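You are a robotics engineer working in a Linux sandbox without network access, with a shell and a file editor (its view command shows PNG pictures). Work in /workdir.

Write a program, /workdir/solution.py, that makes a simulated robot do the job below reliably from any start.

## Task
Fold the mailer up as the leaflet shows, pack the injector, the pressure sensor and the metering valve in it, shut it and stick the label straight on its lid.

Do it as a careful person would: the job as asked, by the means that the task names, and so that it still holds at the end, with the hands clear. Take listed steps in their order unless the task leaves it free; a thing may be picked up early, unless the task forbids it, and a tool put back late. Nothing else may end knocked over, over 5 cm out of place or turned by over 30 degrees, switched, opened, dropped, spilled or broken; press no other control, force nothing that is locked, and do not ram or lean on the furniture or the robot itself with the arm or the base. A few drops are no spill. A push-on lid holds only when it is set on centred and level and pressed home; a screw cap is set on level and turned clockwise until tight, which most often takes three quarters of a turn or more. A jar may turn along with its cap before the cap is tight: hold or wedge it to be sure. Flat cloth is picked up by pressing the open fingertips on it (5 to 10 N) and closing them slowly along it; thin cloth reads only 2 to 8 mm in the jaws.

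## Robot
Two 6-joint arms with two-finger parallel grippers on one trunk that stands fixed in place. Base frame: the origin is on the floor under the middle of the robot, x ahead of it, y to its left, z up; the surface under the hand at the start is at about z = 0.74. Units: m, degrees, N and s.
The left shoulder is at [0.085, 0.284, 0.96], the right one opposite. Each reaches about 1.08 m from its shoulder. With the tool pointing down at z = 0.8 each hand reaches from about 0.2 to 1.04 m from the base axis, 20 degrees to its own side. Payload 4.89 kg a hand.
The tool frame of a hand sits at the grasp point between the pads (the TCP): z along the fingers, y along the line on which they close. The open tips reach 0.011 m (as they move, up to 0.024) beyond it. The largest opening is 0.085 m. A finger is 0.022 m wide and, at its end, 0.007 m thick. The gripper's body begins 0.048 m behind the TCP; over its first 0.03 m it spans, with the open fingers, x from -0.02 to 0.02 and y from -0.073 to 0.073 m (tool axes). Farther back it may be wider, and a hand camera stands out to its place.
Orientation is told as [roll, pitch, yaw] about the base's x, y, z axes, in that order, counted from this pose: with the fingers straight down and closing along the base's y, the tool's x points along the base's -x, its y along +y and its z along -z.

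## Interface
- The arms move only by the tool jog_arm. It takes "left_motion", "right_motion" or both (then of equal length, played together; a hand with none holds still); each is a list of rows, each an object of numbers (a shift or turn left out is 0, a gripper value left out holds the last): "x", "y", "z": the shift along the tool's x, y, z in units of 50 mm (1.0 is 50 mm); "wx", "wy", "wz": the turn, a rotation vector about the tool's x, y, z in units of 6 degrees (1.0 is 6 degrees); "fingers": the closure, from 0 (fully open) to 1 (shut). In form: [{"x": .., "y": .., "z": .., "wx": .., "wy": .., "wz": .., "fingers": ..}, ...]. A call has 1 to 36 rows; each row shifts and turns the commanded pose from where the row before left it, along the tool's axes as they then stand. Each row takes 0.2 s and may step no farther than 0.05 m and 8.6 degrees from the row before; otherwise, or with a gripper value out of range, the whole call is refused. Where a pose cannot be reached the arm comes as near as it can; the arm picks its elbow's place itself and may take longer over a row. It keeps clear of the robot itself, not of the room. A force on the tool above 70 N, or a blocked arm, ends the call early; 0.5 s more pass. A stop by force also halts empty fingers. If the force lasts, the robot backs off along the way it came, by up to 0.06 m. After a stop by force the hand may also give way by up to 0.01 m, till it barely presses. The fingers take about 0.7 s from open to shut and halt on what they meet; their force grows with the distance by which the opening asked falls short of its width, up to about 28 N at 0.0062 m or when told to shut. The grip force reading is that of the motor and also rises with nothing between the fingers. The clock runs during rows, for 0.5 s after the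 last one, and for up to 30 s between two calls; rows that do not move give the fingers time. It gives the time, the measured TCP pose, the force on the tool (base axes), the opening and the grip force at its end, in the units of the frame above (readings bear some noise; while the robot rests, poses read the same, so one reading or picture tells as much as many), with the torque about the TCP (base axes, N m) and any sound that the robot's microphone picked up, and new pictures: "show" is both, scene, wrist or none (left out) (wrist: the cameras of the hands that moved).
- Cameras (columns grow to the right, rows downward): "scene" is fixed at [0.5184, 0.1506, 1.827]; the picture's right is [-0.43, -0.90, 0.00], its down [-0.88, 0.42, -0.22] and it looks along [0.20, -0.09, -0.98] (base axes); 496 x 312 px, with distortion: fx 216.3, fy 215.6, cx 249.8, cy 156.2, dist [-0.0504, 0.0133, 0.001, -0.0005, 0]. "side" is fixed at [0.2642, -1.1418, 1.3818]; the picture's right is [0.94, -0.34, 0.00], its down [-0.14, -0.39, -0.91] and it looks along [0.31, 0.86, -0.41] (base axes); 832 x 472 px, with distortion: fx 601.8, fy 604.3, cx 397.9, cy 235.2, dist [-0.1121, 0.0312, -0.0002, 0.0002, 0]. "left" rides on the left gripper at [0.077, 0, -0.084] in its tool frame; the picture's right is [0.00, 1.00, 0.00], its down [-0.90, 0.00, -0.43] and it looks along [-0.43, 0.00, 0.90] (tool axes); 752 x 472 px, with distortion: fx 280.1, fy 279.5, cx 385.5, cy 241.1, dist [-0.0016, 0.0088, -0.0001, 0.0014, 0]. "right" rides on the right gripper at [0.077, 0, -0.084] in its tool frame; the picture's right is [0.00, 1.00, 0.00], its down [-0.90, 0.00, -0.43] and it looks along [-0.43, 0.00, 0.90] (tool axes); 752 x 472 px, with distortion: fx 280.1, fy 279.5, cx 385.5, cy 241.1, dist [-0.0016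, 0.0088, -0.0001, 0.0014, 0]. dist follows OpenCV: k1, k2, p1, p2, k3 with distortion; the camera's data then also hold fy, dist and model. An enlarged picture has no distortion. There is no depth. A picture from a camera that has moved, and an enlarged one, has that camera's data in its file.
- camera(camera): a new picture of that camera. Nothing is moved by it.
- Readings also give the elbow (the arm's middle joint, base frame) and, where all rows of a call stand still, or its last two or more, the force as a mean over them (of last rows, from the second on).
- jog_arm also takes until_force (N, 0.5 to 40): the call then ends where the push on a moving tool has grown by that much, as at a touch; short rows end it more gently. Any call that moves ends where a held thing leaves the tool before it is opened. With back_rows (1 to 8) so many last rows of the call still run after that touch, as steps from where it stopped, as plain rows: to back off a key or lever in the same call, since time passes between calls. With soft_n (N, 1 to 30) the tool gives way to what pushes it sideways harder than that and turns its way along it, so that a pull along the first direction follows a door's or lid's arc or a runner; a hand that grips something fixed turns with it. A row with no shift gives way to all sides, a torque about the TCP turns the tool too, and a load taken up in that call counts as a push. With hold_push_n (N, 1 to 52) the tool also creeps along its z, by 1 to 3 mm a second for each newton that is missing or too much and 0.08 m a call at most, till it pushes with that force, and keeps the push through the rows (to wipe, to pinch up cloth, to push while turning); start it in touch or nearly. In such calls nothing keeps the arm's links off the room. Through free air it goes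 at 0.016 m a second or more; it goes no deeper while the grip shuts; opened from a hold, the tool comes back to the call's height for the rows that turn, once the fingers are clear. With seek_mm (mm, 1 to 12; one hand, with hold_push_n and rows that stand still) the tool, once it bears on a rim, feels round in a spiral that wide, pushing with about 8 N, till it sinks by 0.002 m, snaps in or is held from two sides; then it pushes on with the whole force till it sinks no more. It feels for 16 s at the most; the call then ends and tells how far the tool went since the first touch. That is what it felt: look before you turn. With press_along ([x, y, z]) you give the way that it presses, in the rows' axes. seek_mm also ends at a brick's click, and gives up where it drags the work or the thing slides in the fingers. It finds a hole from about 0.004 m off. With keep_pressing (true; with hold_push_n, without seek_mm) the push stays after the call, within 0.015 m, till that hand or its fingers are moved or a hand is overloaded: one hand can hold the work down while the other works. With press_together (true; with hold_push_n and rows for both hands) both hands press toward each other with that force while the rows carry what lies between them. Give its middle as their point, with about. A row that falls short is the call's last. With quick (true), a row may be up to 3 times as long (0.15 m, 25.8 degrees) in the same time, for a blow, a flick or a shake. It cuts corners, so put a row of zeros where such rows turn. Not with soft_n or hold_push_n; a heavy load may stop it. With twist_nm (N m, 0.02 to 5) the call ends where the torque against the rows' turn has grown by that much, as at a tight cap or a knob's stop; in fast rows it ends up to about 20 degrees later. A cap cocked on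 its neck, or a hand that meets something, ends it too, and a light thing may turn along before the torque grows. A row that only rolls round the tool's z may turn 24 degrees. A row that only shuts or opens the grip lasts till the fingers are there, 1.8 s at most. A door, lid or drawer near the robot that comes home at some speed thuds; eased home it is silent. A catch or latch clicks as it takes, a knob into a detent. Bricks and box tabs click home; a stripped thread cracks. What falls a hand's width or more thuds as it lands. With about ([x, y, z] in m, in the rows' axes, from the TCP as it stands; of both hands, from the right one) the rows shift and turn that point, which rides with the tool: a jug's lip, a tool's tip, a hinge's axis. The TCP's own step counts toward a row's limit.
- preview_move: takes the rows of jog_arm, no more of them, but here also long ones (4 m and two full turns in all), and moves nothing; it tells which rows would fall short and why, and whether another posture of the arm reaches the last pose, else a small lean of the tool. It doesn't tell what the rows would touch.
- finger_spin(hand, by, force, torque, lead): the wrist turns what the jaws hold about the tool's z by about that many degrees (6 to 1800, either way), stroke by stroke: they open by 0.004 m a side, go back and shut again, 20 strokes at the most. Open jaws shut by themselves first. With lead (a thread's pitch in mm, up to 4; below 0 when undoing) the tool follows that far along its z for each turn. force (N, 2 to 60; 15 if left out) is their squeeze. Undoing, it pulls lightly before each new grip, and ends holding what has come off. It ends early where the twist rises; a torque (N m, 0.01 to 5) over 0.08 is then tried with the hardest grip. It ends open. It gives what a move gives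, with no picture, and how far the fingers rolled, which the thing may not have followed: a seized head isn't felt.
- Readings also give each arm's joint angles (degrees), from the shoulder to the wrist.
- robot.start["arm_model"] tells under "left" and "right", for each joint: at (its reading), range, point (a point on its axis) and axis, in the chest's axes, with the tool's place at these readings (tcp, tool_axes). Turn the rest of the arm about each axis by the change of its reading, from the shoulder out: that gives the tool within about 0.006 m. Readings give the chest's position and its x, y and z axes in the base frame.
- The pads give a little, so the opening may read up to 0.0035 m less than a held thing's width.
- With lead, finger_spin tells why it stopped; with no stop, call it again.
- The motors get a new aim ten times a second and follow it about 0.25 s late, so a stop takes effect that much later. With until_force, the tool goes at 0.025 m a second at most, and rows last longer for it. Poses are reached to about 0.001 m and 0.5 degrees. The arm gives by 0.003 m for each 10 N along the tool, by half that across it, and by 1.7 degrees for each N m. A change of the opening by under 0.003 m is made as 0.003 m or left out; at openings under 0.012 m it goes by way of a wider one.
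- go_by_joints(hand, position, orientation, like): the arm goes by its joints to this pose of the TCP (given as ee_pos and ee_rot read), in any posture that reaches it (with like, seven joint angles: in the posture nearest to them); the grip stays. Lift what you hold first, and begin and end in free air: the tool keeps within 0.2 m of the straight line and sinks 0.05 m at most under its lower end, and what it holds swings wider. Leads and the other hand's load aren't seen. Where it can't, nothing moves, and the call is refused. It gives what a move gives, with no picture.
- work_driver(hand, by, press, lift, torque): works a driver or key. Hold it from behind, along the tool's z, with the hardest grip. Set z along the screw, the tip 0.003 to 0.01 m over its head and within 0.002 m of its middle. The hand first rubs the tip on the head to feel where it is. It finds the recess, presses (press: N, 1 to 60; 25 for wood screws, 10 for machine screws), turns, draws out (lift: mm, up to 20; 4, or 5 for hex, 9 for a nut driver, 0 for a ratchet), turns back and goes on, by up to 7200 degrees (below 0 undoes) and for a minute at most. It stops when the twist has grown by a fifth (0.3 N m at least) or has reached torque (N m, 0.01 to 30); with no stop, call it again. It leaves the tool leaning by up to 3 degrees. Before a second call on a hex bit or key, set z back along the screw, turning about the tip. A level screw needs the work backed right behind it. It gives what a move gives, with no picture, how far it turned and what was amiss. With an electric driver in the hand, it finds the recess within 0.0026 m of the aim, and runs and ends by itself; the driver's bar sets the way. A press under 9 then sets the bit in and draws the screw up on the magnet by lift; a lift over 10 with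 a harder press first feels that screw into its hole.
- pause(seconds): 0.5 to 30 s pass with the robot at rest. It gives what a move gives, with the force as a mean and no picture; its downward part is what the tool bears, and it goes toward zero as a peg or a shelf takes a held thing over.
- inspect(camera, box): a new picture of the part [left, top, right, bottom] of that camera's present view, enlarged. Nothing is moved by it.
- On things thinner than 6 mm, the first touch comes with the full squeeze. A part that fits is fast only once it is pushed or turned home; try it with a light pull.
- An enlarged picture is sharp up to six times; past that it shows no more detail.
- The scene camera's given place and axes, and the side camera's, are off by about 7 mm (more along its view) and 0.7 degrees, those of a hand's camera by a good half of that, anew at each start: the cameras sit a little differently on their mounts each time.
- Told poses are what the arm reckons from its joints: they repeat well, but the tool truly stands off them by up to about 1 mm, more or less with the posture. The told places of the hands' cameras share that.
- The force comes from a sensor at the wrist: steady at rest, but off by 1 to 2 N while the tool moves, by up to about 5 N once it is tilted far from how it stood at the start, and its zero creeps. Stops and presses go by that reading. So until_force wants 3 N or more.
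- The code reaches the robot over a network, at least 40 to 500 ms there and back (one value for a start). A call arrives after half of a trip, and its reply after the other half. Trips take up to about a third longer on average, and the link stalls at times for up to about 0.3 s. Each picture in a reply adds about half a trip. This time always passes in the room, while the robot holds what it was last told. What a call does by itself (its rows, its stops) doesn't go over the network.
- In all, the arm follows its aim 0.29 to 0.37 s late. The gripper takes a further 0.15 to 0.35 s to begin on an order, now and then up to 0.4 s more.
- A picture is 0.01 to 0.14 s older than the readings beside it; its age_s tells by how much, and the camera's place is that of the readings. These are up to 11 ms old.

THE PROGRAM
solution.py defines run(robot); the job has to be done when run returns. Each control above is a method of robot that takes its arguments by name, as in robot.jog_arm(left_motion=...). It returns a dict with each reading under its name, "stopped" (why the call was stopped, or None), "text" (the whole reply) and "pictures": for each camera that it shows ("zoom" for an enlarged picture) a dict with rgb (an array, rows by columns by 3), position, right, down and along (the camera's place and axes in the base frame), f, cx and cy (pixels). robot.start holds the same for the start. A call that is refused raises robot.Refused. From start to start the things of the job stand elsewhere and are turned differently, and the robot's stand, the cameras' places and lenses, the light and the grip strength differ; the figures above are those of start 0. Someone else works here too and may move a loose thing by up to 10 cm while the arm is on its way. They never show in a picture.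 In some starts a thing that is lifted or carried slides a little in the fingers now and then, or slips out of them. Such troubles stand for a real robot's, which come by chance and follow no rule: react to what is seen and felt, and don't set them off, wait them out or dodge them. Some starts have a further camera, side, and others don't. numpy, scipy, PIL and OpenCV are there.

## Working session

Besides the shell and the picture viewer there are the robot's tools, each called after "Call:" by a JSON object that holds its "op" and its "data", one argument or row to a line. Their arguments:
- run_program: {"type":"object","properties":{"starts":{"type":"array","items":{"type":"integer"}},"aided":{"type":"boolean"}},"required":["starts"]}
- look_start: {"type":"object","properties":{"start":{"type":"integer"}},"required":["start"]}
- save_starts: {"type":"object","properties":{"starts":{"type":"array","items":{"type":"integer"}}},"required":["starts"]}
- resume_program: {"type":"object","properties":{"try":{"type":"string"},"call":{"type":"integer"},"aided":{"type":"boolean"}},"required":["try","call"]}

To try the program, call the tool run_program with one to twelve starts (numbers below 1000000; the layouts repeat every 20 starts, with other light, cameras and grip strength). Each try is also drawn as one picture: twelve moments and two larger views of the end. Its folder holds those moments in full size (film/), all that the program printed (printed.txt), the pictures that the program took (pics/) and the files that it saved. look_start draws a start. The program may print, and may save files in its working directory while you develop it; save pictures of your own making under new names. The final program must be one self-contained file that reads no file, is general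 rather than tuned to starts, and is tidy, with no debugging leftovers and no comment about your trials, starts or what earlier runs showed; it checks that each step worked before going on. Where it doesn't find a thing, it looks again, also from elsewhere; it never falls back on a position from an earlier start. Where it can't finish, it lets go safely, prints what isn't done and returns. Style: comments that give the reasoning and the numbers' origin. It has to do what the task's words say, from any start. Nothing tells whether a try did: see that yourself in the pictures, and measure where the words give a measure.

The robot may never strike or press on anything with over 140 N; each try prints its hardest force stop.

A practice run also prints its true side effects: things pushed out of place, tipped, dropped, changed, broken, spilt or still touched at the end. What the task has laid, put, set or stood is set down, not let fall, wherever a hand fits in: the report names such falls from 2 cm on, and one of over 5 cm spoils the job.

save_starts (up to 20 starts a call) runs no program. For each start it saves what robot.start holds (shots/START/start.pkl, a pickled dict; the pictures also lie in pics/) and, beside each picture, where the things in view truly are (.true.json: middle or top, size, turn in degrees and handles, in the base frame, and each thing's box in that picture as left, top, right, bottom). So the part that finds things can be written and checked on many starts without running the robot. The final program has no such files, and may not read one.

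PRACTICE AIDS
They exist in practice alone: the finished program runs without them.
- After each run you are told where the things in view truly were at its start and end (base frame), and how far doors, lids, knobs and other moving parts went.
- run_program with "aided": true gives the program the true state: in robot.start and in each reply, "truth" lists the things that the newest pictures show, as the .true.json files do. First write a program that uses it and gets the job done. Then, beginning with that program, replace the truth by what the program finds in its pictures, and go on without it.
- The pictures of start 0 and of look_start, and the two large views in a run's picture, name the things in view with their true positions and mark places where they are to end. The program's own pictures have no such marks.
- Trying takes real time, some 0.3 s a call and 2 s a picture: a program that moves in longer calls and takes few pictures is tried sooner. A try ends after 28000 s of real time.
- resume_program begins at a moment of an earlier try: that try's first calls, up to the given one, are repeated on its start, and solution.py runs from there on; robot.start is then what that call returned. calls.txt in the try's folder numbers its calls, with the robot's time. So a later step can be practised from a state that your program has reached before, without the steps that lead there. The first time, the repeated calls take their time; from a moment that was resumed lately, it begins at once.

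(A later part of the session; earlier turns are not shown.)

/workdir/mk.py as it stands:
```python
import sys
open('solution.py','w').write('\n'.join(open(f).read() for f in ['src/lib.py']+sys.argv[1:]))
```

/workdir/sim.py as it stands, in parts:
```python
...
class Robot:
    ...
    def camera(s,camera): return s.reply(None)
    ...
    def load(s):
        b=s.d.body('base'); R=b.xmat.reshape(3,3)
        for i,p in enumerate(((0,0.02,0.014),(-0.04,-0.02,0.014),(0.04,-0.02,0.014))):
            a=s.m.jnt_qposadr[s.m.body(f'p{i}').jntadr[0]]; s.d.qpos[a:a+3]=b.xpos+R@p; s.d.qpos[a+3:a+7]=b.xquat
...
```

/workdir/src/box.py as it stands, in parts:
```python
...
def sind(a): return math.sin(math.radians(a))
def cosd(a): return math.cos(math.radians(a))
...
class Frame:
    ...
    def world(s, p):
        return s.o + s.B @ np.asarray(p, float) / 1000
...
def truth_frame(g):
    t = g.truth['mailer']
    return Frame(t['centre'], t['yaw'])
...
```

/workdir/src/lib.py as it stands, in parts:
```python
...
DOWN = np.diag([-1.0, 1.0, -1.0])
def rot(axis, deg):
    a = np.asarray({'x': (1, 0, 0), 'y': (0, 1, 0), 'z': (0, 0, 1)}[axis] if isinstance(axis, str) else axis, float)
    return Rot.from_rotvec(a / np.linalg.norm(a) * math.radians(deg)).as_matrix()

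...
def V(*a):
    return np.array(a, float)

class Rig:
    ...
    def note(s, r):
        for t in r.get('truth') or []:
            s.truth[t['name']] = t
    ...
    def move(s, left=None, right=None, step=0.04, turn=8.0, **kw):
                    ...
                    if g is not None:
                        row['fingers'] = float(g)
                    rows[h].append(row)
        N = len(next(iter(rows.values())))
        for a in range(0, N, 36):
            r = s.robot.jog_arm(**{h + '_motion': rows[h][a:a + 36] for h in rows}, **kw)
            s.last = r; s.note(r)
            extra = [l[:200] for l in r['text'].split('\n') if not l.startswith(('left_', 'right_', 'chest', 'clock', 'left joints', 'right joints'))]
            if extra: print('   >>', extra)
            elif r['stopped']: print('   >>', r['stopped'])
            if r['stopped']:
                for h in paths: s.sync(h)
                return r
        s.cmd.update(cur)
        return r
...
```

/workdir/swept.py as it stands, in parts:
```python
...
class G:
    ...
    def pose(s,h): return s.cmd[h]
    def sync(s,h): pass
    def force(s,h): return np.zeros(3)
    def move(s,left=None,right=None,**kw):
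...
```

View /workdir/v/swept.png

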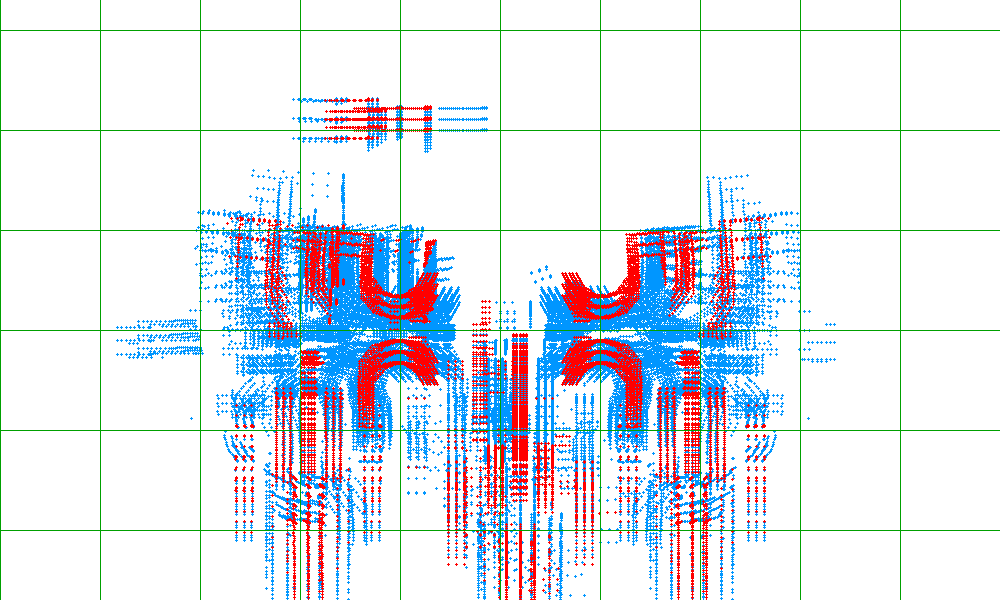

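```bash
cd /workdir && ls runs/036*/pics runs/049*/pics shots/3/pics | head -70; python3 - <<'EOF'
import cv2,numpy as np,glob
f=sorted(glob.glob('runs/036*/pics/*left*.png'))[-1:]+sorted(glob.glob('runs/036*/pics/*right*.png'))[-1:]+glob.glob('shots/3/pics/*left.png')+glob.glob('shots/9/pics/*right.png')
ims=[cv2.imread(x) for x in f]; print(f)
cv2.imwrite('v/a.png',np.vstack([np.hstack(ims[:2]),np.hstack(ims[2:4])]))
EOF
```

```text
runs/036_start14/pics:
144_scene.json
144_scene.png
146_left.json
146_left.png
147_zoom.json
147_zoom.png
149_left.json
149_left.png
150_zoom.json
150_zoom.png
152_left.json
152_left.png
153_zoom.json
153_zoom.png
156_right.json
156_right.png
157_zoom.json
157_zoom.png
159_right.json
159_right.png
160_zoom.json
160_zoom.png
161_side.json
161_side.png
162_zoom.json
162_zoom.png
164_left.json
164_left.png
165_zoom.json
165_zoom.png

runs/049_start14/pics:
239_left.json
239_left.png
239_scene.json
239_scene.png
240_scene.json
240_scene.png
242_left.json
242_left.png
250_zoom.json
250_zoom.png
253_left.json
253_left.png
255_left.json
255_left.png
264_left.json
264_left.png
266_left.json
266_left.png
269_left.json
269_left.png
297_left.json
297_left.png

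shots/3/pics:
000_left.json
000_left.png
000_left.true.json
000_right.json
000_right.png
000_right.true.json
000_scene.json
000_scene.png
000_scene.true.json
000_side.json
000_side.png
000_side.true.json
['runs/036_start14/pics/164_left.png', 'runs/036_start14/pics/159_right.png', 'shots/3/pics/000_left.png', 'shots/9/pics/000_right.png']
```

View /workdir/v/a.png

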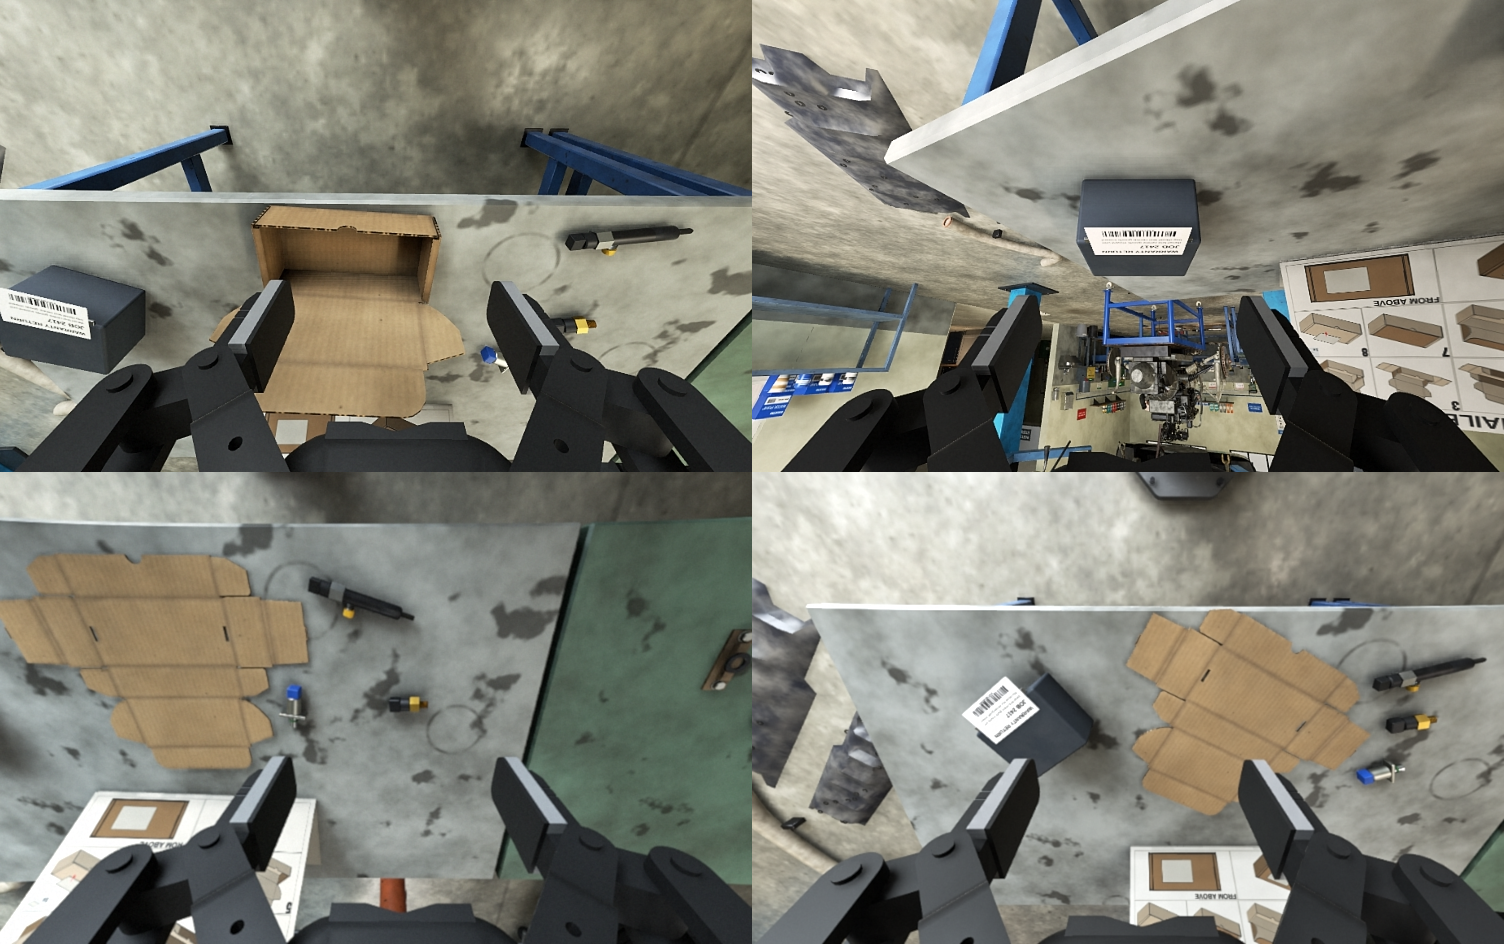

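```bash
cd /workdir
cat > src/s1.py <<'EOF'
def unit(a): return a / np.linalg.norm(a)
def view(cam, target, yaw=0, high=14):
    d = unit(np.asarray(target, float) - cam); r = rot('z', yaw) @ V(0, 1, 0); r = unit(r - d * (r @ d))
    z = cosd(high - 25.5) * d + sind(high - 25.5) * np.cross(d, r)
    R = np.c_[np.cross(r, z), r, z]
    return cam - R @ V(0.077, 0, -0.084), R, 0
def run(robot):
    g = Rig(robot)
    g.note(robot.camera(camera='scene'))
    def go(**kw):
        g.move(**{h: [w] for h, w in kw.items()}, show='wrist')
        for h in kw:
            e = np.linalg.norm(g.pose(h)[0] - g.cmd[h][0]) * 1000
            if e > 2: print('short', h, e, g.cmd[h][0]); g.sync(h)
    go(left=view(V(0.44, 0.20, 1.22), (0.68, 0.14, 0.74)), right=view(V(0.44, -0.20, 1.22), (0.68, -0.16, 0.74)))
    b = truth_frame(g); c = b.world((0, 50, 0))
    go(left=view(c + V(0.02, 0.24, 0.38), c, -65), right=view(c + V(0.02, -0.24, 0.38), c, 65))
    go(left=view(c + V(-0.16, 0.13, 0.36), c, 45), right=view(c + V(-0.16, -0.13, 0.36), c, -45))
    T = dict(g.truth)
    L = V(*T['label']['centre'])
    go(left=view(V(0.66, 0.28, 1.10), (0.73, 0.28, 0.74)), right=view(L + V(-0.10, 0.0, 0.22), L, T['label']['yaw'] + 90))
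    for n in ('injector', 'pressure sensor', 'metering valve'):
        t = T[n]; turn = (2 * t['yaw'] + 180) % 360 / 2 - 90
        go(left=(V(t['centre'][0], t['centre'][1], 0.83), rot('z', turn) @ DOWN, 1 - 55 / 85))
    y = L[1] + 0.02
    W = lambda x, z: (V(x, y, z), DOWN, 1)
    g.move(left=[(V(0.6, 0.3, 1.0), DOWN)], right=[W(0.44, 0.95), W(0.44, 0.752)])
    g.move(right=[W(0.60, 0.752)], step=0.005, until_force=4)
    x = g.pose('right')[0][0]
    g.move(right=[W(x - 0.008, 0.752)])
    g.move(right=[W(x + 0.02, 0.752)], step=0.001, until_force=3)
    print('EDGE', round(g.pose('right')[0][0] + 0.011 - g.force('right')[0] / 3000 * 0, 4), g.force('right'), g.last['right_ee_rot'])
    g.move(right=[W(x - 0.03, 0.752), W(x - 0.03, 0.9)])
    pickle.dump({n: T[n] for n in T}, open('truth.pkl', 'wb'))
EOF
sed -i "s/if extra: print('   >>', extra)/if extra and 0: pass/" src/lib.py; sed -i "s/elif r\['stopped'\]: print('   >>', r\['stopped'\])/elif r['stopped'] and 'until_force' not in kw: print('   >>', r['stopped'])/" src/lib.py
python3 mk.py src/box.py src/s1.py; python3 - <<'EOF'
import json,glob
S=set()
for s in range(20):
    for f in glob.glob(f'/workdir/shots/{s}/pics/*.true.json'):
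        for t in json.load(open(f))['things']:
            if 'size' in t: S.add((t['name'],tuple(t['size']),tuple(t.get('foot_top_z',())),t.get('tilt')))
for x in sorted(S,key=str): print(x)
EOF
```

```text
('injector', (0.15, 0.037, 0.025), (0.731, 0.768), 12)
('injector', (0.15, 0.037, 0.025), (0.734, 0.768), 5)
('label feeder', (0.12, 0.118, 0.075), (0.74, 0.815), 0)
('label', (0.09, 0.06, 0.0), (0.815, 0.816), 0)
('mailer inside', (0.162, 0.071), (), None)
('mailer', (0.206, 0.098, 0.003), (0.74, 0.743), 0)
('metering valve', (0.07, 0.042, 0.022), (0.74, 0.762), 0)
('pressure sensor', (0.062, 0.023, 0.026), (0.735, 0.77), 8)
```

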